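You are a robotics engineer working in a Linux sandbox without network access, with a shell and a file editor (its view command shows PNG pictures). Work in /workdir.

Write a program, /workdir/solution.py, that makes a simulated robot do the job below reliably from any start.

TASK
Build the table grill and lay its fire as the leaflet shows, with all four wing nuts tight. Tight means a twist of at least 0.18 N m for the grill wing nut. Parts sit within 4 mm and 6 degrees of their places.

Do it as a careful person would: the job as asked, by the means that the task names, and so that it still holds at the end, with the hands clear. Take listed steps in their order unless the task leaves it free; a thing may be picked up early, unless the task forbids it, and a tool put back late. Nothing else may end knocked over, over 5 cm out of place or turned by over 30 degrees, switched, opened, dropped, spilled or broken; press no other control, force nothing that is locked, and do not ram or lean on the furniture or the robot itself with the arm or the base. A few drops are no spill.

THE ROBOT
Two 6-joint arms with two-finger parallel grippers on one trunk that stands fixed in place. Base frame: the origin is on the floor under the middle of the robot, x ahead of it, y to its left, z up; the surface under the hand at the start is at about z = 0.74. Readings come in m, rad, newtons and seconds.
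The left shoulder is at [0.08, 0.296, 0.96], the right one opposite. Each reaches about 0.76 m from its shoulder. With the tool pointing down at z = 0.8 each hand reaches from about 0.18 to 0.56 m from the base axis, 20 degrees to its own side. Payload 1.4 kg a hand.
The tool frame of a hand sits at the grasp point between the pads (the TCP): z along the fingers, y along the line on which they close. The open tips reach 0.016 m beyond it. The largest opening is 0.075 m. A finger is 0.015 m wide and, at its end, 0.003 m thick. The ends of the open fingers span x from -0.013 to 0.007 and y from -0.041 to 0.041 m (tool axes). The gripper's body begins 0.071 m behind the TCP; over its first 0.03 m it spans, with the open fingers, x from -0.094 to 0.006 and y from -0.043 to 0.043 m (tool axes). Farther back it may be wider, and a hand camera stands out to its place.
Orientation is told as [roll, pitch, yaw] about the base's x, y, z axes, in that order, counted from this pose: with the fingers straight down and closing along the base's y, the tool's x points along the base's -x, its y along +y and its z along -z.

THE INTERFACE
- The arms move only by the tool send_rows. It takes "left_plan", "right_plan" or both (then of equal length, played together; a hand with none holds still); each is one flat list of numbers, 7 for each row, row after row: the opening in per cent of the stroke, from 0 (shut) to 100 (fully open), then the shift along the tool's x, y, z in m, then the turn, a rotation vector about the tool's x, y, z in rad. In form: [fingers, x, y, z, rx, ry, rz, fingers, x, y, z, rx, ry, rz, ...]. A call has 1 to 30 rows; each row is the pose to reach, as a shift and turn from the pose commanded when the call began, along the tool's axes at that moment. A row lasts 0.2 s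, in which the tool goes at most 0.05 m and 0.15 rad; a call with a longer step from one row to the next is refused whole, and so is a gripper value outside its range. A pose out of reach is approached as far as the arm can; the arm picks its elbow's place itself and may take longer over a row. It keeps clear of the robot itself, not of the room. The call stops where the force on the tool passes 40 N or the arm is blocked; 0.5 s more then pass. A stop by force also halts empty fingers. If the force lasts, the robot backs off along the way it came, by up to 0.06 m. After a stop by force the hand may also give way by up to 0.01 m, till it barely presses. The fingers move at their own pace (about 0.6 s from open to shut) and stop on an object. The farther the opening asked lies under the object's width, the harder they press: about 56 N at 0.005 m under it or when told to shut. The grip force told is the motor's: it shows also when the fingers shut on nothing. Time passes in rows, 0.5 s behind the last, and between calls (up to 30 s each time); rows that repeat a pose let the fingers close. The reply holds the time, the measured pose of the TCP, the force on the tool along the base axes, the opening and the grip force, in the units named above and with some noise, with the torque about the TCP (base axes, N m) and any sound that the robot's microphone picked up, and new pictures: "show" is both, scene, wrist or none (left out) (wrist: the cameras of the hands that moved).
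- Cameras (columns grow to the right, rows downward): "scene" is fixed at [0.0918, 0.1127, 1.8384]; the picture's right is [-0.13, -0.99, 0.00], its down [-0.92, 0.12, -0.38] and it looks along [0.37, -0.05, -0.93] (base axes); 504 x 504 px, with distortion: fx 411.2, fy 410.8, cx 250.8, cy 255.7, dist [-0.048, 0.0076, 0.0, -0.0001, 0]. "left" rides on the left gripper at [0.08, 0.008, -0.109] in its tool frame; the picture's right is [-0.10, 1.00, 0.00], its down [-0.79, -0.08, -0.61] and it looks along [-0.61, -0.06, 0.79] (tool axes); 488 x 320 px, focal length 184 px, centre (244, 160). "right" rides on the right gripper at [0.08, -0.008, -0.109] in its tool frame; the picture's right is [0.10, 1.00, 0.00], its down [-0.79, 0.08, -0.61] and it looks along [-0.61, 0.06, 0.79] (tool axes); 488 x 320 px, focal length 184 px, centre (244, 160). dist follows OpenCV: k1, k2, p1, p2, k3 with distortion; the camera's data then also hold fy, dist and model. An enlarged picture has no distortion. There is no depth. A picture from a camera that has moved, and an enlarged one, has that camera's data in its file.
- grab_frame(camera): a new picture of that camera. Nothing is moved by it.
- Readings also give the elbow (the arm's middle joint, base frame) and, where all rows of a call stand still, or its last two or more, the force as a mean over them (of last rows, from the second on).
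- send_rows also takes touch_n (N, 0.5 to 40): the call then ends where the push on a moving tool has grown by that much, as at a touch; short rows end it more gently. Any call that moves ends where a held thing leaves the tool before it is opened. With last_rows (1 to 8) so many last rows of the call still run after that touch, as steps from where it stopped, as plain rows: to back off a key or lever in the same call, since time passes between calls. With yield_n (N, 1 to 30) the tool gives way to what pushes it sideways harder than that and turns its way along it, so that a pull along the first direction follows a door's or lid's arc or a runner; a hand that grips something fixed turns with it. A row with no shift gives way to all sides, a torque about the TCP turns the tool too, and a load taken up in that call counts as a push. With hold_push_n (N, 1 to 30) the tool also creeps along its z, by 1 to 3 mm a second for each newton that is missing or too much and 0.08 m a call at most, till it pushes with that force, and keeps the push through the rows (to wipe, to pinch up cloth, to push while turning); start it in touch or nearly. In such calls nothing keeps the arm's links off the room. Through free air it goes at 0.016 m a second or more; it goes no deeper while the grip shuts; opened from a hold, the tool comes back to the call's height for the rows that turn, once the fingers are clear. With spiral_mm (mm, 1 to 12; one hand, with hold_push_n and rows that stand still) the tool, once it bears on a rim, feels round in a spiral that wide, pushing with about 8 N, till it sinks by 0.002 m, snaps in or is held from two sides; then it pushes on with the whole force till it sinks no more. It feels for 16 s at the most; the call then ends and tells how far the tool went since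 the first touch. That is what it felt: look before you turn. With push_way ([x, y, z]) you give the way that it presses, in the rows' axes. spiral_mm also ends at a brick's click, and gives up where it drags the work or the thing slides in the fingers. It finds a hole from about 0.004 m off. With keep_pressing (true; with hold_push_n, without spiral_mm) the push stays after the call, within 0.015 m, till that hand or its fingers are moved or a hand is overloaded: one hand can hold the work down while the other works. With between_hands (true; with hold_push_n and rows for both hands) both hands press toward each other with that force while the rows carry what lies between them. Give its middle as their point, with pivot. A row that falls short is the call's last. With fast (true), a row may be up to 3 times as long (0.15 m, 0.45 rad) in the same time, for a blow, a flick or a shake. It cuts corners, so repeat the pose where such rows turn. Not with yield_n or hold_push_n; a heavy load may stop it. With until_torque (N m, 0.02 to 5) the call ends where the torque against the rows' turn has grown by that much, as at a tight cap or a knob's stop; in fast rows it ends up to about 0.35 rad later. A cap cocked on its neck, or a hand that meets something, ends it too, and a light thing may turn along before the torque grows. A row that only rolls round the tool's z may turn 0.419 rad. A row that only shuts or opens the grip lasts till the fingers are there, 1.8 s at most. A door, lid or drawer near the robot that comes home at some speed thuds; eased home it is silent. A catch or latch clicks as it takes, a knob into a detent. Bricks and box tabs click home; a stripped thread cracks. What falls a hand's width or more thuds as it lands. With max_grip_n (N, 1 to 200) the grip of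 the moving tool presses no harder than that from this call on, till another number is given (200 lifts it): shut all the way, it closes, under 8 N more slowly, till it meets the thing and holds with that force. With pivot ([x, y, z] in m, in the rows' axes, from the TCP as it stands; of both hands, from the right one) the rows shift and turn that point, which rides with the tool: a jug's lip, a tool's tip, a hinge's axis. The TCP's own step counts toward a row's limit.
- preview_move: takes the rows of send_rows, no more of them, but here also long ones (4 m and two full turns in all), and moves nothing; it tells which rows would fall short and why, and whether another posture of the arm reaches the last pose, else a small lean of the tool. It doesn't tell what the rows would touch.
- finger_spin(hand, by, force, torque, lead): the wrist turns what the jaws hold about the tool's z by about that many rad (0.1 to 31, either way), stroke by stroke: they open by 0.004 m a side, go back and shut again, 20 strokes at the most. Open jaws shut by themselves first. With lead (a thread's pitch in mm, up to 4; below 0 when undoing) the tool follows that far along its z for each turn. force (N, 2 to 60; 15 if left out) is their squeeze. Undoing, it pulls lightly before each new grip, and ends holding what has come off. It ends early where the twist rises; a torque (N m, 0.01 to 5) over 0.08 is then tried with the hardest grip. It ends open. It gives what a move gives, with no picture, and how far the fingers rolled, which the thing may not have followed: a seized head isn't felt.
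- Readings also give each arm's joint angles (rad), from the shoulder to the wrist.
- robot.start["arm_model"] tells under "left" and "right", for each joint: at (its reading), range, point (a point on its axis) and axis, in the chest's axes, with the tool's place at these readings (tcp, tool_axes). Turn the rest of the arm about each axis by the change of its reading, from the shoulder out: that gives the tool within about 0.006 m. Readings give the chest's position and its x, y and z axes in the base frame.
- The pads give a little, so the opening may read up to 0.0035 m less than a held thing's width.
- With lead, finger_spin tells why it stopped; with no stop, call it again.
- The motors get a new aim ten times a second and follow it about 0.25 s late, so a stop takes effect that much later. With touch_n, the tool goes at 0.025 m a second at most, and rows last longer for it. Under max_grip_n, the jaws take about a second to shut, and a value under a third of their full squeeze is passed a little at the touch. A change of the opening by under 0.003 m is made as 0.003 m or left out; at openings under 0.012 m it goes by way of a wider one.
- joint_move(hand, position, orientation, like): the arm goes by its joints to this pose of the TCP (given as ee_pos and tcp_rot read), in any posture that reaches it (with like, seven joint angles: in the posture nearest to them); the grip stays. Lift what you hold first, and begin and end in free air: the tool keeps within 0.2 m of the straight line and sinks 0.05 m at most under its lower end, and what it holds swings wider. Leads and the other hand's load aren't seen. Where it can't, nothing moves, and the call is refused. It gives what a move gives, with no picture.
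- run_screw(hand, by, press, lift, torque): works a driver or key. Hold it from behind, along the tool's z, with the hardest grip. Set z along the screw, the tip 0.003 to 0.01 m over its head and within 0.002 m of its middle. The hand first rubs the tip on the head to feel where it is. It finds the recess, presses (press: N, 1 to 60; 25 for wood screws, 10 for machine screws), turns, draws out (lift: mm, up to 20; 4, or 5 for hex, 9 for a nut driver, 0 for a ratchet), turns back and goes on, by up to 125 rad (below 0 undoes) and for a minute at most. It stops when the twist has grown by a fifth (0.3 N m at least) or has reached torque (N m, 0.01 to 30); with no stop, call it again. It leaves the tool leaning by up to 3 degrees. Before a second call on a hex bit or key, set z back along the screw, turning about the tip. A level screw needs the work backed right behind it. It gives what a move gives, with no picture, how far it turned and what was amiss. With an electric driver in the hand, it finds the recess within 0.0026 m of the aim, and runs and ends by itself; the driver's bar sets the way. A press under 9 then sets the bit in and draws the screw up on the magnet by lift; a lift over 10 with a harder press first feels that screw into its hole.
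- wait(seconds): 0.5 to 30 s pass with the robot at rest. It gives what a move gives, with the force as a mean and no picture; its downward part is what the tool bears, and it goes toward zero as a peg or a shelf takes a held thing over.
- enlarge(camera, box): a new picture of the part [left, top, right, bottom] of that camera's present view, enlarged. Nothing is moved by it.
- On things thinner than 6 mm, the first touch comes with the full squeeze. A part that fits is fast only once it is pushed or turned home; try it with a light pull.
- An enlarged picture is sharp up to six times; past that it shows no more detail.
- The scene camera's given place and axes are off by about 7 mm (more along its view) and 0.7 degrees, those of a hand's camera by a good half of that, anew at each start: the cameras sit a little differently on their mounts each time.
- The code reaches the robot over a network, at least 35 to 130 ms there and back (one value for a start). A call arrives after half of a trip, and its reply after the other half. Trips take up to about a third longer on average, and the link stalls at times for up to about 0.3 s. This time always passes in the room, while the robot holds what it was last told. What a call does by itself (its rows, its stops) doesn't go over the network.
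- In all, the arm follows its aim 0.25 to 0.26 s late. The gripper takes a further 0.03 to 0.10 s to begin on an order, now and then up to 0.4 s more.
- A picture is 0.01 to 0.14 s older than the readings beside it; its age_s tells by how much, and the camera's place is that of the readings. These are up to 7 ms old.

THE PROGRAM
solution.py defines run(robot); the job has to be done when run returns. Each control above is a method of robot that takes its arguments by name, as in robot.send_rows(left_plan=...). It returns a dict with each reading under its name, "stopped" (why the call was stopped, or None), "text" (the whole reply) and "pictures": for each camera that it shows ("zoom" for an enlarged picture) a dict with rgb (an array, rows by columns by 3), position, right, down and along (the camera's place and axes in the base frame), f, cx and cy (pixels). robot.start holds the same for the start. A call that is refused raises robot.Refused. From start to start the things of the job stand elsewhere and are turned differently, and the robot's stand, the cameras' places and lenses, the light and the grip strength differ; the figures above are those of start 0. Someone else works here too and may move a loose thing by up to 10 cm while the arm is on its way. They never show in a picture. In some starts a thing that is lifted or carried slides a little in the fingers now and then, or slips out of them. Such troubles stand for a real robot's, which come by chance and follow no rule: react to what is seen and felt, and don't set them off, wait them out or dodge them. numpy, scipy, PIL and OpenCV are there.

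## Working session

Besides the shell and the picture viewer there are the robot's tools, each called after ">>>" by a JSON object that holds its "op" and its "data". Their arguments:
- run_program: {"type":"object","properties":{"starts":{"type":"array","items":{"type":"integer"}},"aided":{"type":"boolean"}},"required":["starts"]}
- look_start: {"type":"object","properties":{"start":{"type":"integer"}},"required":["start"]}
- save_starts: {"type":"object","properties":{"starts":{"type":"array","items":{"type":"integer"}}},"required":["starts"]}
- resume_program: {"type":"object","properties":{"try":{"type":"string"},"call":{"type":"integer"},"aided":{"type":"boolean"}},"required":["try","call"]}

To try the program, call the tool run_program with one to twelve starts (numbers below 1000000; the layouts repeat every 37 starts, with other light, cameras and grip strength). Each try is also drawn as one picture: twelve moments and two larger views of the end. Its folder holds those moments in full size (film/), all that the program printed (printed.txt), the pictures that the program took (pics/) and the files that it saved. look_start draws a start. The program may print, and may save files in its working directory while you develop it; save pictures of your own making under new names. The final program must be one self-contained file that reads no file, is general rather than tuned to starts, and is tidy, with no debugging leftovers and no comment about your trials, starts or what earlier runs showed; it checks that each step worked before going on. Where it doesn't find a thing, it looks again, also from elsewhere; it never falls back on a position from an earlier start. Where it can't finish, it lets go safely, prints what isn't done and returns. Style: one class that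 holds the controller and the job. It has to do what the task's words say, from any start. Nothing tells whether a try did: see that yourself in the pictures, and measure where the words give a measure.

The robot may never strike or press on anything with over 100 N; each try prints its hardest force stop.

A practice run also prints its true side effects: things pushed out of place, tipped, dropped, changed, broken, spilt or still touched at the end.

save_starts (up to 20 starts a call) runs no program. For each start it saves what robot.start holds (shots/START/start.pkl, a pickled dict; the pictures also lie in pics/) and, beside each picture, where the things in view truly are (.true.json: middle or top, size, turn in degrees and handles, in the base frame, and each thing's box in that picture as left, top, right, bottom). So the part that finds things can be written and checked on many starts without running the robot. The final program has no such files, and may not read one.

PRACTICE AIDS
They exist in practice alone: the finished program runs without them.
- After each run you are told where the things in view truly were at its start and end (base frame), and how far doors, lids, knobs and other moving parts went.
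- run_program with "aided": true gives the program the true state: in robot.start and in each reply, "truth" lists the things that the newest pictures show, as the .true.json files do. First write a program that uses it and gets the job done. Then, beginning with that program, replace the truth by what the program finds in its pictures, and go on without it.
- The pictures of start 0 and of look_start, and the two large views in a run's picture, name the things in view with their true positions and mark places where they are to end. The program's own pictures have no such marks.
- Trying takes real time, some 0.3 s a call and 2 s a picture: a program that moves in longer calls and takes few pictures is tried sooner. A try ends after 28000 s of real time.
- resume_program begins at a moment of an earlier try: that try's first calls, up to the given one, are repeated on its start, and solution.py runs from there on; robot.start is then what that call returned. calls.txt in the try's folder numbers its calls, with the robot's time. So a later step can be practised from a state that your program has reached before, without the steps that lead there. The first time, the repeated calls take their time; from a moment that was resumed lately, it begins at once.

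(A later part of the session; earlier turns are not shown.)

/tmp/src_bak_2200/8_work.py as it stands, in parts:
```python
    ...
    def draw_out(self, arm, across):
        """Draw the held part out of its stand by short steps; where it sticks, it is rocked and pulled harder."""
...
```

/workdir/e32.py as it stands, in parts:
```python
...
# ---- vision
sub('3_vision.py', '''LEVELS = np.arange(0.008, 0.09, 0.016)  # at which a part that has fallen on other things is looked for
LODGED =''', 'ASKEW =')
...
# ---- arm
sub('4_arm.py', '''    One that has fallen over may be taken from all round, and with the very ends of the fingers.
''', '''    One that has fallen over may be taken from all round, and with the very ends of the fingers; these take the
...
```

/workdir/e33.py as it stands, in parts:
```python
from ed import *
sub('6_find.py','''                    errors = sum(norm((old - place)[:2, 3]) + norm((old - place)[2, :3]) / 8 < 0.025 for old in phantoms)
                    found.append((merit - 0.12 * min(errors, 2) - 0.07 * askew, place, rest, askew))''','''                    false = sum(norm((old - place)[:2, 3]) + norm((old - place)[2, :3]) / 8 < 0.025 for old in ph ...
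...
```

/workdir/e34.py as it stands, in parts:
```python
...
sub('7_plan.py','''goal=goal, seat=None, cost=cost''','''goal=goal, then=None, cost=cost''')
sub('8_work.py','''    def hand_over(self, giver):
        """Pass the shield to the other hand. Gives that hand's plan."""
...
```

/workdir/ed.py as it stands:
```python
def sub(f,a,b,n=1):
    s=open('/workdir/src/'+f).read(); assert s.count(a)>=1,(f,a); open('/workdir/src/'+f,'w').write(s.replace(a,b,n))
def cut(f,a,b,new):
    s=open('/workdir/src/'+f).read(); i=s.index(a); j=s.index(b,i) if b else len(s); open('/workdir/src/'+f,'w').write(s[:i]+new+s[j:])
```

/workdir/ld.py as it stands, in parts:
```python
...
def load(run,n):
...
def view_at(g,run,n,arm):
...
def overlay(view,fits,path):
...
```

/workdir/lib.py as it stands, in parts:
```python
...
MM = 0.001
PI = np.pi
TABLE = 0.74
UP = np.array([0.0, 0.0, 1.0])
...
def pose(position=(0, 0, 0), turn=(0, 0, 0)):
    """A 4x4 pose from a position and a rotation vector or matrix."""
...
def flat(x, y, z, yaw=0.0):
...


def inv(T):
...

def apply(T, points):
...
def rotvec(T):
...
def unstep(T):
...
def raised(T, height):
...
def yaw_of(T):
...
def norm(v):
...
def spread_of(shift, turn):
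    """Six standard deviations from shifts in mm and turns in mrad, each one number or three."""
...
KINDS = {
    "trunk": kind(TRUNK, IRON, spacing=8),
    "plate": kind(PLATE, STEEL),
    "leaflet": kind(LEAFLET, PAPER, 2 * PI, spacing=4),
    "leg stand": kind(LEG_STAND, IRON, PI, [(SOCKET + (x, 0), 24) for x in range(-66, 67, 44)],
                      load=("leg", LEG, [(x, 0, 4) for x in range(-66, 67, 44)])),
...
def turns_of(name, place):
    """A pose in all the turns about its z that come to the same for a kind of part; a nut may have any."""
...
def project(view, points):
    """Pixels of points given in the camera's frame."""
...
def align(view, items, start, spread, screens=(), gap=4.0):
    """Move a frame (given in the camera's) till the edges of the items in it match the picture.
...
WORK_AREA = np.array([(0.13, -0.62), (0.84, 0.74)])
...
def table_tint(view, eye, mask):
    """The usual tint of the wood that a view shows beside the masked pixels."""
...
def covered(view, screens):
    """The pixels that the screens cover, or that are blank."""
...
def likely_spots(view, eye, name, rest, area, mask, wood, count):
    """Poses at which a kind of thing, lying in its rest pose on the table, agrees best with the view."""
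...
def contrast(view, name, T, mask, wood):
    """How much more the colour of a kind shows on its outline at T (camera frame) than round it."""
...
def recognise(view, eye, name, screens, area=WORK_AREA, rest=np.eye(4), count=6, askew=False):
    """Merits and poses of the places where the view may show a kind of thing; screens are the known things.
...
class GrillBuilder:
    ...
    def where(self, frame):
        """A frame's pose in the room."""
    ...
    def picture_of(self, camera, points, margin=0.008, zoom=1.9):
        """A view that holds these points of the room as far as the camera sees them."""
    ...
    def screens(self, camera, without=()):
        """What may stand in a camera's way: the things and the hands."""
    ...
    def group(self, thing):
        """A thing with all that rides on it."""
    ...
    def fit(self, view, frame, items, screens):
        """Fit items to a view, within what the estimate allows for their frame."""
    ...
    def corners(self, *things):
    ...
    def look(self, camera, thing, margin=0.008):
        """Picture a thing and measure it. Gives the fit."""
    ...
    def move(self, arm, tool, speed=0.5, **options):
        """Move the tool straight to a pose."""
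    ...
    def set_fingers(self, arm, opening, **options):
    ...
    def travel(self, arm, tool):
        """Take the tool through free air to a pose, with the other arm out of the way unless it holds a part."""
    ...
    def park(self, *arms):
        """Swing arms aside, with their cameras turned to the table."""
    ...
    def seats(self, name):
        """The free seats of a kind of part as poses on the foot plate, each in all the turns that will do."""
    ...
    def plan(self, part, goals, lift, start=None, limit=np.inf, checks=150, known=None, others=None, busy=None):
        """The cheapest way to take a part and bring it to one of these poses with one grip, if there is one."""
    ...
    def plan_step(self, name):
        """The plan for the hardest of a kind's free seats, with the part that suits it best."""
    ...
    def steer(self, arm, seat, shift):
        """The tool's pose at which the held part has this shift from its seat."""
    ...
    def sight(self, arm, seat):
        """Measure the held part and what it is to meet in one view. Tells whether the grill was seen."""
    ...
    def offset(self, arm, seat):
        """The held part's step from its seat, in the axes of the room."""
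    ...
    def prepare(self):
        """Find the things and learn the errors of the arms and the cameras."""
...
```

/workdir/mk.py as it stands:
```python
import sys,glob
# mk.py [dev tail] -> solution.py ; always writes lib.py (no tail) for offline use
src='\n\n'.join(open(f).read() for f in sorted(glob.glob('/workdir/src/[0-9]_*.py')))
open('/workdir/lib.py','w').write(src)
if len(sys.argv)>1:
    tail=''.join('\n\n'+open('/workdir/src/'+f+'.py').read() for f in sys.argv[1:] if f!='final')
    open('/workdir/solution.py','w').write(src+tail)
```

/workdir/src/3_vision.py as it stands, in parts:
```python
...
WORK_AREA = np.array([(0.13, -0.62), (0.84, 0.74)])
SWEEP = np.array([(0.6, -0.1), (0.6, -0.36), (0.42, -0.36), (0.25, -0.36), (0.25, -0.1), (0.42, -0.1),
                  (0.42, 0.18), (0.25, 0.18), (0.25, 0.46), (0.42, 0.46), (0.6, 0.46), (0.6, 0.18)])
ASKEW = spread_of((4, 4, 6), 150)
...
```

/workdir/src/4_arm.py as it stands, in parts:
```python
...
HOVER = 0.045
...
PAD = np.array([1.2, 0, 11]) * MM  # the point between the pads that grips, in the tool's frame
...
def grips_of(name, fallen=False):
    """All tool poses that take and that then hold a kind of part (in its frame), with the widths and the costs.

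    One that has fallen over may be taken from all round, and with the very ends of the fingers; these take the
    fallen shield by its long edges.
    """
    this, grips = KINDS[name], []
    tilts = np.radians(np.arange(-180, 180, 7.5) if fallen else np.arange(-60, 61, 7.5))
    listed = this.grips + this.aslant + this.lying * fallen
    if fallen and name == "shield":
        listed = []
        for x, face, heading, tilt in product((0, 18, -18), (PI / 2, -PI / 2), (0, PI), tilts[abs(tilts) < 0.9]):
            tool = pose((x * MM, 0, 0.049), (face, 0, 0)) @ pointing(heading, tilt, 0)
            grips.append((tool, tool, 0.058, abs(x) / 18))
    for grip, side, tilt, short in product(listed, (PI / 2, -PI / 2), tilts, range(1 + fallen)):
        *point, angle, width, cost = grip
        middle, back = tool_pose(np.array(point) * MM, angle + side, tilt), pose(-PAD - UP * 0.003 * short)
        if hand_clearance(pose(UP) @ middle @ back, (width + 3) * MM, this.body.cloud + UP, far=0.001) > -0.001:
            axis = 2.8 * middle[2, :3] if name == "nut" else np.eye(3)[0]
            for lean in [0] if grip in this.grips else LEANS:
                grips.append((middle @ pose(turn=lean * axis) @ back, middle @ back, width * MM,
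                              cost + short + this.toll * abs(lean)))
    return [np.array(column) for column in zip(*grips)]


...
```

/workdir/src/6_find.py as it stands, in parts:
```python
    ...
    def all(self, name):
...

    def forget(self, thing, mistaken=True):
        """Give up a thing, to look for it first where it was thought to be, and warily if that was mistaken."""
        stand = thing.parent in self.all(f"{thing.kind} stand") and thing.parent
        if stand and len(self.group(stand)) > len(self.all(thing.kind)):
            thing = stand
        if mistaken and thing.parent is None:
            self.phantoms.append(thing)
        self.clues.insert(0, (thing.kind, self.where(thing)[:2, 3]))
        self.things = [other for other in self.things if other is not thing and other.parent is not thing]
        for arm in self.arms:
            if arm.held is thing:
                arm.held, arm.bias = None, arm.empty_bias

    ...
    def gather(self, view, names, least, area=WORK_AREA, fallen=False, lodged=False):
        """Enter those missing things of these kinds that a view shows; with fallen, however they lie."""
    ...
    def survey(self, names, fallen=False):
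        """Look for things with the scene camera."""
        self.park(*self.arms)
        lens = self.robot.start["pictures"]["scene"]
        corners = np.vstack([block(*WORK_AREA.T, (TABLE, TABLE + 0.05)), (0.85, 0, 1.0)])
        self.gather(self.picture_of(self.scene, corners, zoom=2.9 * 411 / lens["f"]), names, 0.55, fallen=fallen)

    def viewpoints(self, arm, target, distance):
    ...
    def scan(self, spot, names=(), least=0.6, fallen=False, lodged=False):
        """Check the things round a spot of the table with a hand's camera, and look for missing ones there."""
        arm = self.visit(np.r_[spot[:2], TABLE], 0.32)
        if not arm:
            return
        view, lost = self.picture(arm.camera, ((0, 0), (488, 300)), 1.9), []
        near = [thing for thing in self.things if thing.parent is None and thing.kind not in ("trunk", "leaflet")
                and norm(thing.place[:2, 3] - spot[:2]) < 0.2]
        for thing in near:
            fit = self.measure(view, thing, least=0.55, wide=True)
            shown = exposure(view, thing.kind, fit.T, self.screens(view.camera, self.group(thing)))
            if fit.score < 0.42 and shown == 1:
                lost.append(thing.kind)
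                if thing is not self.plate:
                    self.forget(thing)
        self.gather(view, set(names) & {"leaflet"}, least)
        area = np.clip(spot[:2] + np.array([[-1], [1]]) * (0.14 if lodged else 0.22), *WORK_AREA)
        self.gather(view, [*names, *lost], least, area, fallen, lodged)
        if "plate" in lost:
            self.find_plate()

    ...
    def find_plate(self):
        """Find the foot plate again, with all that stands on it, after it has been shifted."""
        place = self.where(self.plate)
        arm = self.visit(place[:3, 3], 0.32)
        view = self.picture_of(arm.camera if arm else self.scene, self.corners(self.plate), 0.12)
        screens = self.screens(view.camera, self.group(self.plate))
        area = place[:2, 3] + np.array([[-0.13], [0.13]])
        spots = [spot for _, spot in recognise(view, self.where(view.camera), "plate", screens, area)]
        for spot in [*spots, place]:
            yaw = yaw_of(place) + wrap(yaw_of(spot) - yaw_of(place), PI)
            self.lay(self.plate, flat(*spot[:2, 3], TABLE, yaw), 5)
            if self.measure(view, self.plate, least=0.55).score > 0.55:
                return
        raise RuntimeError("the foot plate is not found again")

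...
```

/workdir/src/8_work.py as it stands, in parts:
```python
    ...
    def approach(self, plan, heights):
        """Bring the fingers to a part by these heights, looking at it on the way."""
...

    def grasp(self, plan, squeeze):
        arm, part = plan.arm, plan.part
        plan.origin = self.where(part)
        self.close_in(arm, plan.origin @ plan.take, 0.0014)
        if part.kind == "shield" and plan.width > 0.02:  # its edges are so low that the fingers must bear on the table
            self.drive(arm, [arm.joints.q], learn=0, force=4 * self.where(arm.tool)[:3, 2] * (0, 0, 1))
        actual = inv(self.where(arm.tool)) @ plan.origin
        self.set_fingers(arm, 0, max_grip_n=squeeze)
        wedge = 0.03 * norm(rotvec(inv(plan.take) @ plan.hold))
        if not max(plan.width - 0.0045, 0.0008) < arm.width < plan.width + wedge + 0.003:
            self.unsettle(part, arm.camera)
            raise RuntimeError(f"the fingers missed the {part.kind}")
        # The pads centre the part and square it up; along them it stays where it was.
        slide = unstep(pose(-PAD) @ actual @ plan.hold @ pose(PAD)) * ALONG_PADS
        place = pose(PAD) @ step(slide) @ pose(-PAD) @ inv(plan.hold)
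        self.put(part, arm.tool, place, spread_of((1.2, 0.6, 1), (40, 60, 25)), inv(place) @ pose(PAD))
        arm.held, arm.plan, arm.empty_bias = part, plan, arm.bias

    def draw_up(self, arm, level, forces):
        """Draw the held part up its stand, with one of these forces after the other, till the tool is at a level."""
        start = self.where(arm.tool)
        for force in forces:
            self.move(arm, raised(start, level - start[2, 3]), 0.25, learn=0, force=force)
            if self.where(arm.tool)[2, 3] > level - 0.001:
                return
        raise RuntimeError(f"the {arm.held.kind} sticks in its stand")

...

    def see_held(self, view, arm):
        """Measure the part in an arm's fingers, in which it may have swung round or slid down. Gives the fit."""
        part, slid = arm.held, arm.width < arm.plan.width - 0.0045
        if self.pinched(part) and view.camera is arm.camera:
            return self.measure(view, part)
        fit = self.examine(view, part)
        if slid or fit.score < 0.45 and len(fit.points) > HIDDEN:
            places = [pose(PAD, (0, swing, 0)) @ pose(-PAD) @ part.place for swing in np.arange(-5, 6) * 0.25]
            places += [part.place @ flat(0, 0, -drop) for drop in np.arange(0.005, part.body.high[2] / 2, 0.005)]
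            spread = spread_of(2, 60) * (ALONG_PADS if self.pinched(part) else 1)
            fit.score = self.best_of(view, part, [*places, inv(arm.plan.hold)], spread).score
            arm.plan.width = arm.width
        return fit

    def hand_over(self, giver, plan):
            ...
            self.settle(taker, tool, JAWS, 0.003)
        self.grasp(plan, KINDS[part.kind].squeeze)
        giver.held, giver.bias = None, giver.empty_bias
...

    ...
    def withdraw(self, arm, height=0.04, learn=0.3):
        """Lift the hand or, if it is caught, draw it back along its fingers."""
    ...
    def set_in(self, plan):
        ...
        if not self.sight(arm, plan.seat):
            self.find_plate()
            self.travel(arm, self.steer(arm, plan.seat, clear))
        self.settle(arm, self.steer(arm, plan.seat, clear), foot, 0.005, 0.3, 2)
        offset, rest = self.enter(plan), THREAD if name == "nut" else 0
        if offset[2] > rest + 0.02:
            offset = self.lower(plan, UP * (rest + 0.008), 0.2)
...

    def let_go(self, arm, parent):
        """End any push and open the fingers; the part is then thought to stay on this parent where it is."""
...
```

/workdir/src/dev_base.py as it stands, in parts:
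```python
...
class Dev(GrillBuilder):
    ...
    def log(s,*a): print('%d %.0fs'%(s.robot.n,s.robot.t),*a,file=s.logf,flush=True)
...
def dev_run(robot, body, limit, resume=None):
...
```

```bash
cd /workdir && cat > t74.py <<'EOF'
from ld import *
run='063_start54'
g=load(run,118)
v=view_at(g,run,10,None)
for a in g.arms:
    a.parked=True; a.joints.q=np.array([1.5*a.side,.2,.15,-.35,-.55*a.side,-1.9*a.side])
g.things=[t for t in g.things if t.kind in('trunk','leaflet','rack','grate')]
eye=v.told; sc=g.screens(g.scene)
mask=covered(v,sc); wood=table_tint(v,eye,mask)
for cnt in (6,20):
    print([(p[:2,3]*1000).round() for p in likely_spots(v,eye,'shield stand',np.eye(4),WORK_AREA,mask,wood,cnt)])
for m,p in recognise(v,eye,'shield stand',sc,count=6)[:4]: print('%.2f'%m,p[:3,3]*1000,'%.0f'%np.degrees(yaw_of(p)),'%.2f'%contrast(v,'shield stand',inv(eye)@p,mask,wood))
fs=[]
for x in (.625,.63,.635,.64,.645):
    f=align(v,[(KINDS['shield stand'].looks,np.eye(4))],inv(eye)@flat(x,.095,TABLE,PI/2),np.diag(spread_of((4,4,1.5),(5,5,100))),sc); print(x,'%.2f'%f.score,(eye@f.T)[:3,3]*1000,'%.2f'%contrast(v,'shield stand',f.T,mask,wood)); fs.append(f)
overlay(v,[max(fs,key=lambda f:f.score)],'/tmp/o.png'); im=cv2.imread('/tmp/o.png'); u=project(v,fs[0].T[None,:3,3])[0].astype(int)
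cv2.imwrite('/tmp/a.png',cv2.resize(im[u[1]-70:u[1]+50,u[0]-110:u[0]+110],None,fx=4,fy=4))
EOF
python3 t74.py; python3 sv.py /tmp/b.png 063_start54:118 063_start54:51
```

```text
[array([640., 104.]), array([642., 118.]), array([640.,  90.]), array([640., 138.]), array([642.,  76.]), array([198.,  32.])]
[array([640., 104.]), array([642., 118.]), array([640.,  90.]), array([640., 138.]), array([642.,  76.]), array([198.,  32.]), array([640.,  62.]), array([ 426., -184.]), array([642., 156.]), array([198.,  14.]), array([214.,  34.]), array([ 414., -228.]), array([198.,  46.]), array([214.,  20.]), array([ 432., -170.]), array([642.,  48.]), array([ 410., -254.]), array([ 420., -198.]), array([ 408., -130.]), array([ 522., -196.])]
0.61 [638.9 104.6 739.9] -90 0.56
0.59 [639.  105.3 739.7] -90 0.56
0.50 [638.9  95.2 739.9] 90 0.50
0.36 [639.   75.6 739.8] -90 0.32
0.625 0.52 [638.4 100.8 740.7] 0.53
0.63 0.55 [638.5 104.  740.5] 0.53
0.635 0.57 [638.7 104.  740.2] 0.53
0.64 0.57 [638.8 103.9 740. ] 0.53
0.645 0.56 [639.  104.  739.7] 0.53
```

View /tmp/a.png

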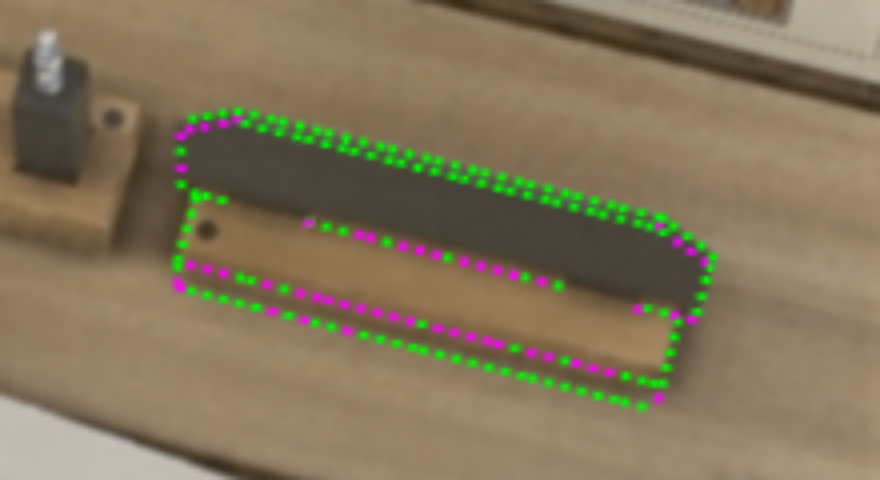

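View /tmp/b.png

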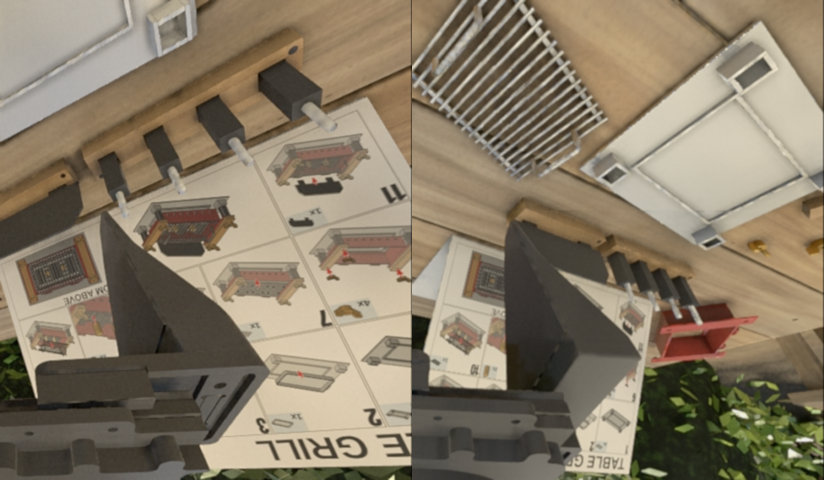

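```bash
cd /workdir && cp -r src /tmp/src_bak_063 && cat > e35.py <<'EOF'
from ed import *
sub('3_vision.py','''SWEEP = np.array([(0.6, -0.1), (0.6, -0.36), (0.42, -0.36), (0.25, -0.36), (0.25, -0.1), (0.42, -0.1),
''','''SWEEP = np.array([(0.6, 0.04), (0.6, -0.15), (0.6, -0.36), (0.42, -0.36), (0.25, -0.36), (0.25, -0.1), (0.42, -0.1),
''')
sub('3_vision.py','(0.6, 0.46), (0.6, 0.18)])','(0.6, 0.46), (0.6, 0.24)])')
sub('6_find.py','''        self.gather(self.picture_of(self.scene, corners, zoom=2.9 * 411 / lens["f"]), names, 0.55, fallen=fallen)
''','''        view = self.picture_of(self.scene, corners, zoom=2.9 * 411 / lens["f"])
        self.gather(view, names, 0.55, fallen=fallen)
        self.gather(view, [name for name in names if KINDS[name].load], 0.45)  # wood shows faintly on the table's wood
''')
sub('6_find.py','''        stand = thing.parent in self.all(f"{thing.kind} stand") and thing.parent
        if stand and len(self.group(stand)) > len(self.all(thing.kind)):
            thing = stand
''','''        if thing.parent in self.all(f"{thing.kind} stand") and not self.drawn_on(thing.parent):
            thing = thing.parent
''')
sub('6_find.py','''    def forget(self, thing, mistaken=True):''','''    def drawn_on(self, thing):
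        """Whether a thing is a stand that lacks some of its load, so that it would not be known again."""
        load = KINDS[thing.kind].load
        return load and len(self.group(thing)) <= len(load[2])

    def forget(self, thing, mistaken=True):''')
sub('6_find.py','''            if fit.score < 0.42 and shown == 1:''','''            if fit.score < 0.42 and shown == 1 and not self.drawn_on(thing):''')
sub('6_find.py','''flat(*spot[:2, 3], TABLE, yaw), 5)''','''flat(*spot[:2, 3], TABLE, yaw), 25)''')
sub('6_find.py','''                    self.find_plate()

    def best_of''','''                    self.find_plate()
                    self.park(arm)
                    self.look(self.scene, self.plate, 0.1)  # it tells a shift of the plate from an error of the arm

    def best_of''')
sub('4_arm.py','''            axis = 2.8 * middle[2, :3] if name == "nut" else np.eye(3)[0]
''','''            axis = {"nut": 2.8 * middle[2, :3], "shield": 1.6 * middle[0, :3]}.get(name, np.eye(3)[0])
''')
cut('8_work.py','''    def draw_up(self, arm, level, forces):''','''    def see_held(self''','''    def draw_out(self, plan, stand):
        """Draw the held part up out of its stand, ever harder, or else leave it there.

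        One that is held aslant jams in the stand unless it is pressed upright just enough, so that push is varied.
        """
        arm, start = plan.arm, self.where(plan.arm.tool)
        across = plan.origin[:3, 1] * np.sign((plan.take - plan.hold)[1, 2].round(3))
        for n in range(24):
            self.move(arm, raised(start, 0.025), 0.25, learn=0, force=UP * (1 + n) + across * (7 + 5 * np.sin(2 * n)))
            if (self.where(arm.tool) - start)[2, 3] > 0.024:
                return
        self.move(arm, start, 0.25, learn=0)
        self.let_go(arm, stand)
        plan.part.place = inv(self.where(stand)) @ plan.origin
        raise RuntimeError(f"the {plan.part.kind} sticks in its stand")

    def take(self, plan):
        """Grip a part and lift it."""
        arm, part = plan.arm, plan.part
        stand = part.parent if part.parent is not self.plate else None
        self.approach(plan, (0.022, 0.0) if plan.opening > plan.width + 0.015 else (0.026, 0.014, 0.0))
        self.grasp(plan)
        part.seat = None
        if stand:
            self.draw_out(plan, stand)
        for _ in range(3 if stand else 1):
            self.withdraw(arm, 0.02 if stand else HOVER, learn=0.8)
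            if abs(self.reply[f"{arm.name}_ft_torque"][2]) < 0.3:  # a twist shows that one end is still caught
                break
        self.see_held(self.picture_of(arm.camera, self.corners(part)), arm)

''')
sub('8_work.py','def grasp(self, plan, squeeze):','def grasp(self, plan):')
sub('8_work.py','self.set_fingers(arm, 0, max_grip_n=squeeze)','self.set_fingers(arm, 0, max_grip_n=KINDS[part.kind].squeeze)')
sub('8_work.py','self.grasp(plan, KINDS[part.kind].squeeze)','self.grasp(plan)')
EOF
cat > t75.py <<'EOF'
from ld import *
import os
for run in sys.argv[1:]:
    L=[l for l in open(f'runs/{run}/log.txt') if 'CHECKPOINT prepared' in l]
    d=load(run,int(L[0].split()[0])); d.guides=lambda name,seat:[]; out=[]
    for T in sorted(turns_of('plate',np.eye(4)),key=lambda T:-(d.plate.place@T)[0,1]):
        seat=T@pose(np.array(KINDS['shield'].seats[0])*MM); d.seats=lambda name:[turns_of('shield',seat)]
        p=d.plan_step('shield')
        out.append(p and '%s %.1f pad %s tilt %.0f lean %.2f'%(p.arm.name,p.cost,apply(p.hold,PAD)*1000,np.degrees(np.arcsin(-p.hold[2,0])),norm(rotvec(inv(p.hold)@p.take))))
    print(run,out)
EOF
R="063_start43 063_start45 063_start17 062_start54 052_start10 060_start27 063_start29 062_start58"; python3 t75.py $R; python3 e35.py; python3 t75.py $R
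```

```text
063_start43 ['right 17.2 pad [-24.   0.  75.] tilt -45 lean 0.18', 'right 19.5 pad [-12.   0.  75.] tilt 45 lean 0.27']
063_start45 ['right 20.3 pad [12.  0. 75.] tilt 45 lean 0.27', 'right 18.4 pad [ 0.  0. 75.] tilt 45 lean 0.27']
063_start17 ['left 13.6 pad [-12.   0.  75.] tilt -22 lean 0.27', 'left 11.6 pad [12.  0. 75.] tilt -22 lean 0.27']
062_start54 ['left 16.9 pad [24.  0. 75.] tilt -30 lean 0.27', 'left 11.7 pad [ 0.  0. 75.] tilt -22 lean 0.27']
052_start10 ['right 12.9 pad [ 0.  0. 75.] tilt -45 lean 0.18', 'right 13.0 pad [12.  0. 75.] tilt -37 lean 0.18']
060_start27 ['right 4.1 pad [ 0.  0. 62.] tilt -30 lean 0.00', 'right 6.6 pad [40.  0. 62.] tilt -30 lean 0.00']
063_start29 ['right 5.2 pad [ 0.  0. 62.] tilt -45 lean 0.00', 'right 5.7 pad [-20.   0.  62.] tilt -45 lean 0.00']
062_start58 ['left 6.5 pad [ 0.  0. 75.] tilt -30 lean 0.09', 'left 6.5 pad [ 0.  0. 75.] tilt -30 lean 0.09']
063_start43 ['left 13.1 pad [ 0.  0. 75.] tilt -30 lean 0.43', 'left 11.5 pad [ 0.  0. 75.] tilt -22 lean 0.43']
063_start45 ['left 14.4 pad [-12.   0.  75.] tilt -30 lean 0.43', 'right 12.8 pad [ 0.  0. 75.] tilt 30 lean 0.43']
063_start17 ['left 12.9 pad [-12.   0.  75.] tilt -22 lean 0.43', 'left 9.4 pad [ 0.  0. 75.] tilt -7 lean 0.43']
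062_start54 ['left 13.7 pad [12.  0. 75.] tilt -30 lean 0.43', 'left 9.3 pad [ 0.  0. 75.] tilt 0 lean 0.43']
052_start10 ['right 12.6 pad [ 0.  0. 75.] tilt -45 lean 0.29', 'right 11.1 pad [ 0.  0. 75.] tilt 23 lean 0.43']
060_start27 ['right 4.1 pad [ 0.  0. 62.] tilt -30 lean 0.00', 'right 5.2 pad [ 0.  0. 75.] tilt 0 lean 0.14']
063_start29 ['right 5.2 pad [ 0.  0. 62.] tilt -45 lean 0.00', 'right 5.7 pad [-20.   0.  62.] tilt -45 lean 0.00']
062_start58 ['left 5.8 pad [ 0.  0. 75.] tilt -22 lean 0.14', 'left 5.8 pad [ 0.  0. 75.] tilt -22 lean 0.14']
```

```bash
cd /workdir && cat > src/dev_x16.py <<'EOF'
def body(d):
    d.prepare(); d.guides=lambda name,seat:[]; plans=[]
    for T in sorted(turns_of('plate',np.eye(4)),key=lambda T:-(d.plate.place@T)[0,1]):
        seat=T@pose(np.array(KINDS['shield'].seats[0])*MM); d.seats=lambda name:[turns_of('shield',seat)]
        plans.append(d.plan_step('shield'))
    plan=plans[0] if plans[0] and plans[0].cost<plans[1].cost+4 else plans[1]
    d.take(plan); d.log('TAKEN')
    d.travel(plan.arm,d.steer(plan.arm,plan.seat,UP*.04)); d.sight(plan.arm,plan.seat)
    d.log('RESULT over seat',d.offset(plan.arm,plan.seat)*1000,'held',unstep(pose(-PAD)@plan.part.place@plan.hold@pose(PAD))*1000)
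def run(robot): dev_run(robot,body,500)
EOF
python3 mk.py dev_base dev_show dev_x16 && python3 -c "import solution"
```

```text
(no output)
```

>>> {"op": "run_program", "data": {"starts": [43,45,54,17,10,58]}}

```text
start 43: the program ran to its end; ended at 175 s after 121 calls; force stops 0; side effects: tb shield is still touched; picture: runs/064_start43/film.png
truly, at the start (base frame, m): grill foot plate middle [0.509, 0.073, 0.752], turned -89.0 degrees; ash pan middle [0.483, 0.395, 0.748], turned -172.0 degrees; grill leg middle [0.635, 0.231, 0.789], turned -90.0 degrees; grill leg middle [0.635, 0.187, 0.789], turned -90.0 degrees; grill leg middle [0.635, 0.143, 0.789], turned -90.0 degrees; grill leg middle [0.635, 0.099, 0.789], turned -90.0 degrees; fire bowl middle [0.714, 0.438, 0.762], turned 20.0 degrees; grill handle middle [0.413, 0.226, 0.747], turned -89.0 degrees; grill handle middle [0.374, 0.04, 0.747], turned 0.0 degrees; charcoal grate middle [0.596, -0.209, 0.747], turned 86.0 degrees; charcoal log middle [0.361, -0.347, 0.754], turned -94.0 degrees; charcoal log middle [0.669, -0.333, 0.754], turned 112.0 degrees; charcoal log middle [0.339, -0.252, 0.754], turned -31.0 degrees; wood-wool firelighter middle [0.521, -0.364, 0.755], turned -179.0 degrees; wood-wool firelighter middle [0.327, -0.016, 0.755], turned 34.0 degrees; cooking rack middle [0.458, -0.202, 0.759], turned -97.0 degrees
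truly, at the end (base frame, m): grill foot plate middle [0.509, 0.073, 0.752], turned -89.0 degrees; ash pan middle [0.483, 0.395, 0.748], turned -172.0 degrees; grill leg middle [0.635, 0.231, 0.789], turned -90.0 degrees; grill leg middle [0.635, 0.187, 0.789], turned -90.0 degrees; grill leg middle [0.635, 0.143, 0.789], turned -90.0 degrees; grill leg middle [0.636, 0.099, 0.789], turned -90.0 degrees; fire bowl middle [0.714, 0.438, 0.762], turned 20.0 degrees; grill handle middle [0.413, 0.226, 0.747], turned -89.0 degrees; grill handle middle [0.374, 0.04, 0.747], turned 0.0 degrees; charcoal grate middle [0.596, -0.209, 0.747], turned 86.0 degrees; charcoal log middle [0.361, -0.347, 0.754], turned -94.0 degrees; charcoal log middle [0.669, -0.333, 0.754], turned 112.0 degrees; charcoal log middle [0.339, -0.252, 0.754], turned -31.0 degrees; wood-wool firelighter middle [0.521, -0.364, 0.755], turned -179.0 degrees; wood-wool firelighter middle [0.327, -0.016, 0.755], turned 34.0 degrees; cooking rack middle [0.458, -0.202, 0.759], turned -97.0 degrees

start 45: the program ran to its end; ended at 143 s after 109 calls; force stops 0; side effects: tb shield is still touched; picture: runs/064_start45/film.png
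truly, at the start (base frame, m): grill foot plate middle [0.491, 0.065, 0.752], turned -98.0 degrees; ash pan middle [0.378, 0.516, 0.748], turned -111.0 degrees; grill leg middle [0.635, 0.181, 0.789], turned -90.0 degrees; grill leg middle [0.635, 0.137, 0.789], turned -90.0 degrees; grill leg middle [0.635, 0.093, 0.789], turned -90.0 degrees; grill leg middle [0.635, 0.049, 0.789], turned -90.0 degrees; fire bowl middle [0.547, 0.343, 0.762], turned -94.0 degrees; grill handle middle [0.326, -0.107, 0.747], turned 9.0 degrees; grill handle middle [0.464, -0.118, 0.747], turned 94.0 degrees; charcoal grate middle [0.657, -0.25, 0.747], turned -117.0 degrees; charcoal log middle [0.335, -0.415, 0.754], turned 76.0 degrees; charcoal log middle [0.578, -0.393, 0.754], turned -43.0 degrees; charcoal log middle [0.411, -0.411, 0.754], turned -172.0 degrees; wood-wool firelighter middle [0.321, -0.31, 0.755], turned 145.0 degrees; wood-wool firelighter middle [0.496, -0.368, 0.755], turned 125.0 degrees; cooking rack middle [0.418, -0.252, 0.759], turned 92.0 degrees
truly, at the end (base frame, m): grill foot plate middle [0.487, 0.129, 0.752], turned -99.0 degrees; ash pan middle [0.378, 0.516, 0.748], turned -111.0 degrees; grill leg middle [0.635, 0.181, 0.789], turned -90.0 degrees; grill leg middle [0.635, 0.137, 0.789], turned -90.0 degrees; grill leg middle [0.635, 0.093, 0.789], turned -90.0 degrees; grill leg middle [0.635, 0.049, 0.789], turned -90.0 degrees; fire bowl middle [0.547, 0.343, 0.762], turned -94.0 degrees; grill handle middle [0.326, -0.107, 0.747], turned 9.0 degrees; grill handle middle [0.464, -0.118, 0.747], turned 94.0 degrees; charcoal grate middle [0.657, -0.25, 0.747], turned -117.0 degrees; charcoal log middle [0.335, -0.415, 0.754],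 turned 76.0 degrees; charcoal log middle [0.578, -0.393, 0.754], turned -43.0 degrees; charcoal log middle [0.411, -0.411, 0.754], turned -172.0 degrees; wood-wool firelighter middle [0.321, -0.31, 0.755], turned 145.0 degrees; wood-wool firelighter middle [0.496, -0.368, 0.755], turned 125.0 degrees; cooking rack middle [0.418, -0.252, 0.759], turned 92.0 degrees

start 54: the program ran to its end; ended at 39 s after 28 calls; force stops 0; side effects: none; picture: runs/064_start54/film.png
truly, at the start (base frame, m): grill foot plate middle [0.493, 0.18, 0.752], turned -96.0 degrees; ash pan middle [0.465, 0.609, 0.748], turned -82.0 degrees; grill leg middle [0.635, 0.331, 0.789], turned -90.0 degrees; grill leg middle [0.635, 0.287, 0.789], turned -90.0 degrees; grill leg middle [0.635, 0.243, 0.789], turned -90.0 degrees; grill leg middle [0.635, 0.199, 0.789], turned -90.0 degrees; fire bowl middle [0.753, 0.56, 0.762], turned 51.0 degrees; grill handle middle [0.418, 0.359, 0.747], turned -112.0 degrees; grill handle middle [0.347, 0.166, 0.747], turned -24.0 degrees; charcoal grate middle [0.79, -0.172, 0.747], turned -80.0 degrees; charcoal log middle [0.5, -0.353, 0.754], turned 32.0 degrees; charcoal log middle [0.42, -0.199, 0.754], turned -26.0 degrees; charcoal log middle [0.521, -0.207, 0.754], turned -174.0 degrees; wood-wool firelighter middle [0.498, -0.275, 0.755], turned 8.0 degrees; wood-wool firelighter middle [0.35, 0.067, 0.755], turned 180.0 degrees; cooking rack middle [0.527, -0.057, 0.759], turned 73.0 degrees
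truly, at the end (base frame, m): grill foot plate middle [0.493, 0.18, 0.752], turned -96.0 degrees; ash pan middle [0.465, 0.609, 0.748], turned -82.0 degrees; grill leg middle [0.635, 0.331, 0.789], turned -90.0 degrees; grill leg middle [0.635, 0.287, 0.789], turned -90.0 degrees; grill leg middle [0.635, 0.243, 0.789], turned -90.0 degrees; grill leg middle [0.635, 0.199, 0.789], turned -90.0 degrees; fire bowl middle [0.753, 0.56, 0.762], turned 51.0 degrees; grill handle middle [0.418, 0.359, 0.747], turned -112.0 degrees; grill handle middle [0.347, 0.166, 0.747], turned -24.0 degrees; charcoal grate middle [0.79, -0.172, 0.747], turned -80.0 degrees; charcoal log middle [0.5, -0.353, 0.754], turned 32.0 degrees; charcoal log middle [0.42, -0.199, 0.754], turned -26.0 degrees; charcoal log middle [0.521, -0.207, 0.754], turned -174.0 degrees; wood-wool firelighter middle [0.498, -0.275, 0.755], turned 8.0 degrees; wood-wool firelighter middle [0.35, 0.067, 0.755], turned 180.0 degrees; cooking rack middle [0.527, -0.057, 0.759], turned 73.0 degrees
e foot plate is not found again

start 17: the program ran to its end; ended at 219 s after 184 calls; force stops 1, the hardest at 40 N; side effects: tb shield is still touched; picture: runs/064_start17/film.png
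truly, at the start (base frame, m): grill foot plate middle [0.493, 0.18, 0.752], turned -96.0 degrees; ash pan middle [0.465, 0.609, 0.748], turned -82.0 degrees; grill leg middle [0.635, 0.331, 0.789], turned -90.0 degrees; grill leg middle [0.635, 0.287, 0.789], turned -90.0 degrees; grill leg middle [0.635, 0.243, 0.789], turned -90.0 degrees; grill leg middle [0.635, 0.199, 0.789], turned -90.0 degrees; fire bowl middle [0.753, 0.56, 0.762], turned 51.0 degrees; grill handle middle [0.418, 0.359, 0.747], turned -112.0 degrees; grill handle middle [0.347, 0.166, 0.747], turned -24.0 degrees; charcoal grate middle [0.79, -0.172, 0.747], turned -80.0 degrees; charcoal log middle [0.5, -0.353, 0.754], turned 32.0 degrees; charcoal log middle [0.42, -0.199, 0.754], turned -26.0 degrees; charcoal log middle [0.521, -0.207, 0.754], turned -174.0 degrees; wood-wool firelighter middle [0.498, -0.275, 0.755], turned 8.0 degrees; wood-wool firelighter middle [0.35, 0.067, 0.755], turned 180.0 degrees; cooking rack middle [0.527, -0.057, 0.759], turned 73.0 degrees
truly, at the end (base frame, m): grill foot plate middle [0.493, 0.18, 0.752], turned -96.0 degrees; ash pan middle [0.465, 0.609, 0.748], turned -82.0 degrees; grill leg middle [0.635, 0.331, 0.789], turned -90.0 degrees; grill leg middle [0.635, 0.287, 0.789], turned -90.0 degrees; grill leg middle [0.635, 0.243, 0.789], turned -90.0 degrees; grill leg middle [0.635, 0.202, 0.789], turned -90.0 degrees; fire bowl middle [0.753, 0.56, 0.762], turned 51.0 degrees; grill handle middle [0.418, 0.359, 0.747], turned -112.0 degrees; grill handle middle [0.347, 0.166, 0.747], turned -24.0 degrees; charcoal grate middle [0.79, -0.172, 0.747], turned -80.0 degrees; charcoal log middle [0.5, -0.353, 0.754], turned 32.0 degrees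; charcoal log middle [0.42, -0.199, 0.754], turned -26.0 degrees; charcoal log middle [0.521, -0.207, 0.754], turned -174.0 degrees; wood-wool firelighter middle [0.498, -0.275, 0.755], turned 8.0 degrees; wood-wool firelighter middle [0.35, 0.067, 0.755], turned 180.0 degrees; cooking rack middle [0.527, -0.057, 0.759], turned 73.0 degrees
ed pose is now the measured one

start 10: the program ran to its end; ended at 148 s after 123 calls; force stops 0; side effects: tb shield is still touched; picture: runs/064_start10/film.png
truly, at the start (base frame, m): grill foot plate middle [0.511, 0.014, 0.752], turned -89.0 degrees; ash pan middle [0.403, 0.351, 0.748], turned -97.0 degrees; grill leg middle [0.635, 0.181, 0.789], turned -90.0 degrees; grill leg middle [0.635, 0.137, 0.789], turned -90.0 degrees; grill leg middle [0.635, 0.093, 0.789], turned -90.0 degrees; grill leg middle [0.635, 0.049, 0.789], turned -90.0 degrees; fire bowl middle [0.659, 0.378, 0.762], turned 161.0 degrees; grill handle middle [0.378, 0.011, 0.747], turned -165.0 degrees; grill handle middle [0.307, -0.156, 0.747], turned -6.0 degrees; charcoal grate middle [0.662, -0.258, 0.747], turned -111.0 degrees; charcoal log middle [0.345, -0.488, 0.754], turned 77.0 degrees; charcoal log middle [0.538, -0.39, 0.754], turned -100.0 degrees; charcoal log middle [0.567, -0.473, 0.754], turned -146.0 degrees; wood-wool firelighter middle [0.352, -0.305, 0.755], turned -46.0 degrees; wood-wool firelighter middle [0.472, -0.45, 0.755], turned -62.0 degrees; cooking rack middle [0.488, -0.225, 0.759], turned -63.0 degrees
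truly, at the end (base frame, m): grill foot plate middle [0.511, 0.014, 0.752], turned -89.0 degrees; ash pan middle [0.403, 0.351, 0.748], turned -97.0 degrees; grill leg middle [0.635, 0.181, 0.789], turned -90.0 degrees; grill leg middle [0.635, 0.137, 0.789], turned -90.0 degrees; grill leg middle [0.635, 0.093, 0.789], turned -90.0 degrees; grill leg middle [0.635, 0.049, 0.789], turned -90.0 degrees; fire bowl middle [0.659, 0.378, 0.762], turned 161.0 degrees; grill handle middle [0.378, 0.011, 0.747], turned -165.0 degrees; grill handle middle [0.307, -0.156, 0.747], turned -6.0 degrees; charcoal grate middle [0.662, -0.258, 0.747], turned -111.0 degrees; charcoal log middle [0.345, -0.488, 0.754], turned 77.0 degrees; charcoal log middle [0.538, -0.39, 0.754], turned -100.0 degrees; charcoal log middle [0.567, -0.473, 0.754], turned -146.0 degrees; wood-wool firelighter middle [0.352, -0.305, 0.755], turned -46.0 degrees; wood-wool firelighter middle [0.472, -0.45, 0.755], turned -62.0 degrees; cooking rack middle [0.488, -0.225, 0.759], turned -63.0 degrees

start 58: the program ran to its end; ended at 168 s after 145 calls; force stops 0; side effects: none; picture: runs/064_start58/film.png
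truly, at the start (base frame, m): grill foot plate middle [0.427, 0.122, 0.752], turned -90.0 degrees; ash pan middle [0.364, 0.507, 0.748], turned -111.0 degrees; grill leg middle [0.585, 0.281, 0.789], turned -90.0 degrees; grill leg middle [0.585, 0.237, 0.789], turned -90.0 degrees; grill leg middle [0.585, 0.193, 0.789], turned -90.0 degrees; grill leg middle [0.585, 0.149, 0.789], turned -90.0 degrees; fire bowl middle [0.571, 0.539, 0.762], turned 177.0 degrees; grill handle middle [0.501, 0.342, 0.747], turned -174.0 degrees; grill handle middle [0.313, -0.12, 0.747], turned 168.0 degrees; charcoal grate middle [0.651, -0.165, 0.747], turned -17.0 degrees; charcoal log middle [0.337, -0.382, 0.754], turned 124.0 degrees; charcoal log middle [0.438, -0.321, 0.754], turned -129.0 degrees; charcoal log middle [0.584, -0.28, 0.754], turned 172.0 degrees; wood-wool firelighter middle [0.291, -0.006, 0.755], turned 99.0 degrees; wood-wool firelighter middle [0.344, -0.298, 0.755], turned -115.0 degrees; cooking rack middle [0.427, -0.162, 0.759], turned -90.0 degrees
truly, at the end (base frame, m): grill foot plate middle [0.427, 0.122, 0.752], turned -90.0 degrees; ash pan middle [0.364, 0.507, 0.748], turned -111.0 degrees; grill leg middle [0.585, 0.281, 0.789], turned -90.0 degrees; grill leg middle [0.585, 0.237, 0.789], turned -90.0 degrees; grill leg middle [0.585, 0.193, 0.789], turned -90.0 degrees; grill leg middle [0.585, 0.149, 0.789], turned -90.0 degrees; fire bowl middle [0.571, 0.539, 0.762], turned 177.0 degrees; grill handle middle [0.501, 0.342, 0.747], turned -174.0 degrees; grill handle middle [0.313, -0.12, 0.747], turned 168.0 degrees; charcoal grate middle [0.651, -0.165, 0.747], turned -17.0 degrees; charcoal log middle [0.337, -0.382, 0.754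], turned 124.0 degrees; charcoal log middle [0.438, -0.321, 0.754], turned -129.0 degrees; charcoal log middle [0.584, -0.28, 0.754], turned 172.0 degrees; wood-wool firelighter middle [0.291, -0.006, 0.755], turned 99.0 degrees; wood-wool firelighter middle [0.344, -0.298, 0.755], turned -115.0 degrees; cooking rack middle [0.427, -0.162, 0.759], turned -90.0 degrees
ield slipped out of the fingers
```

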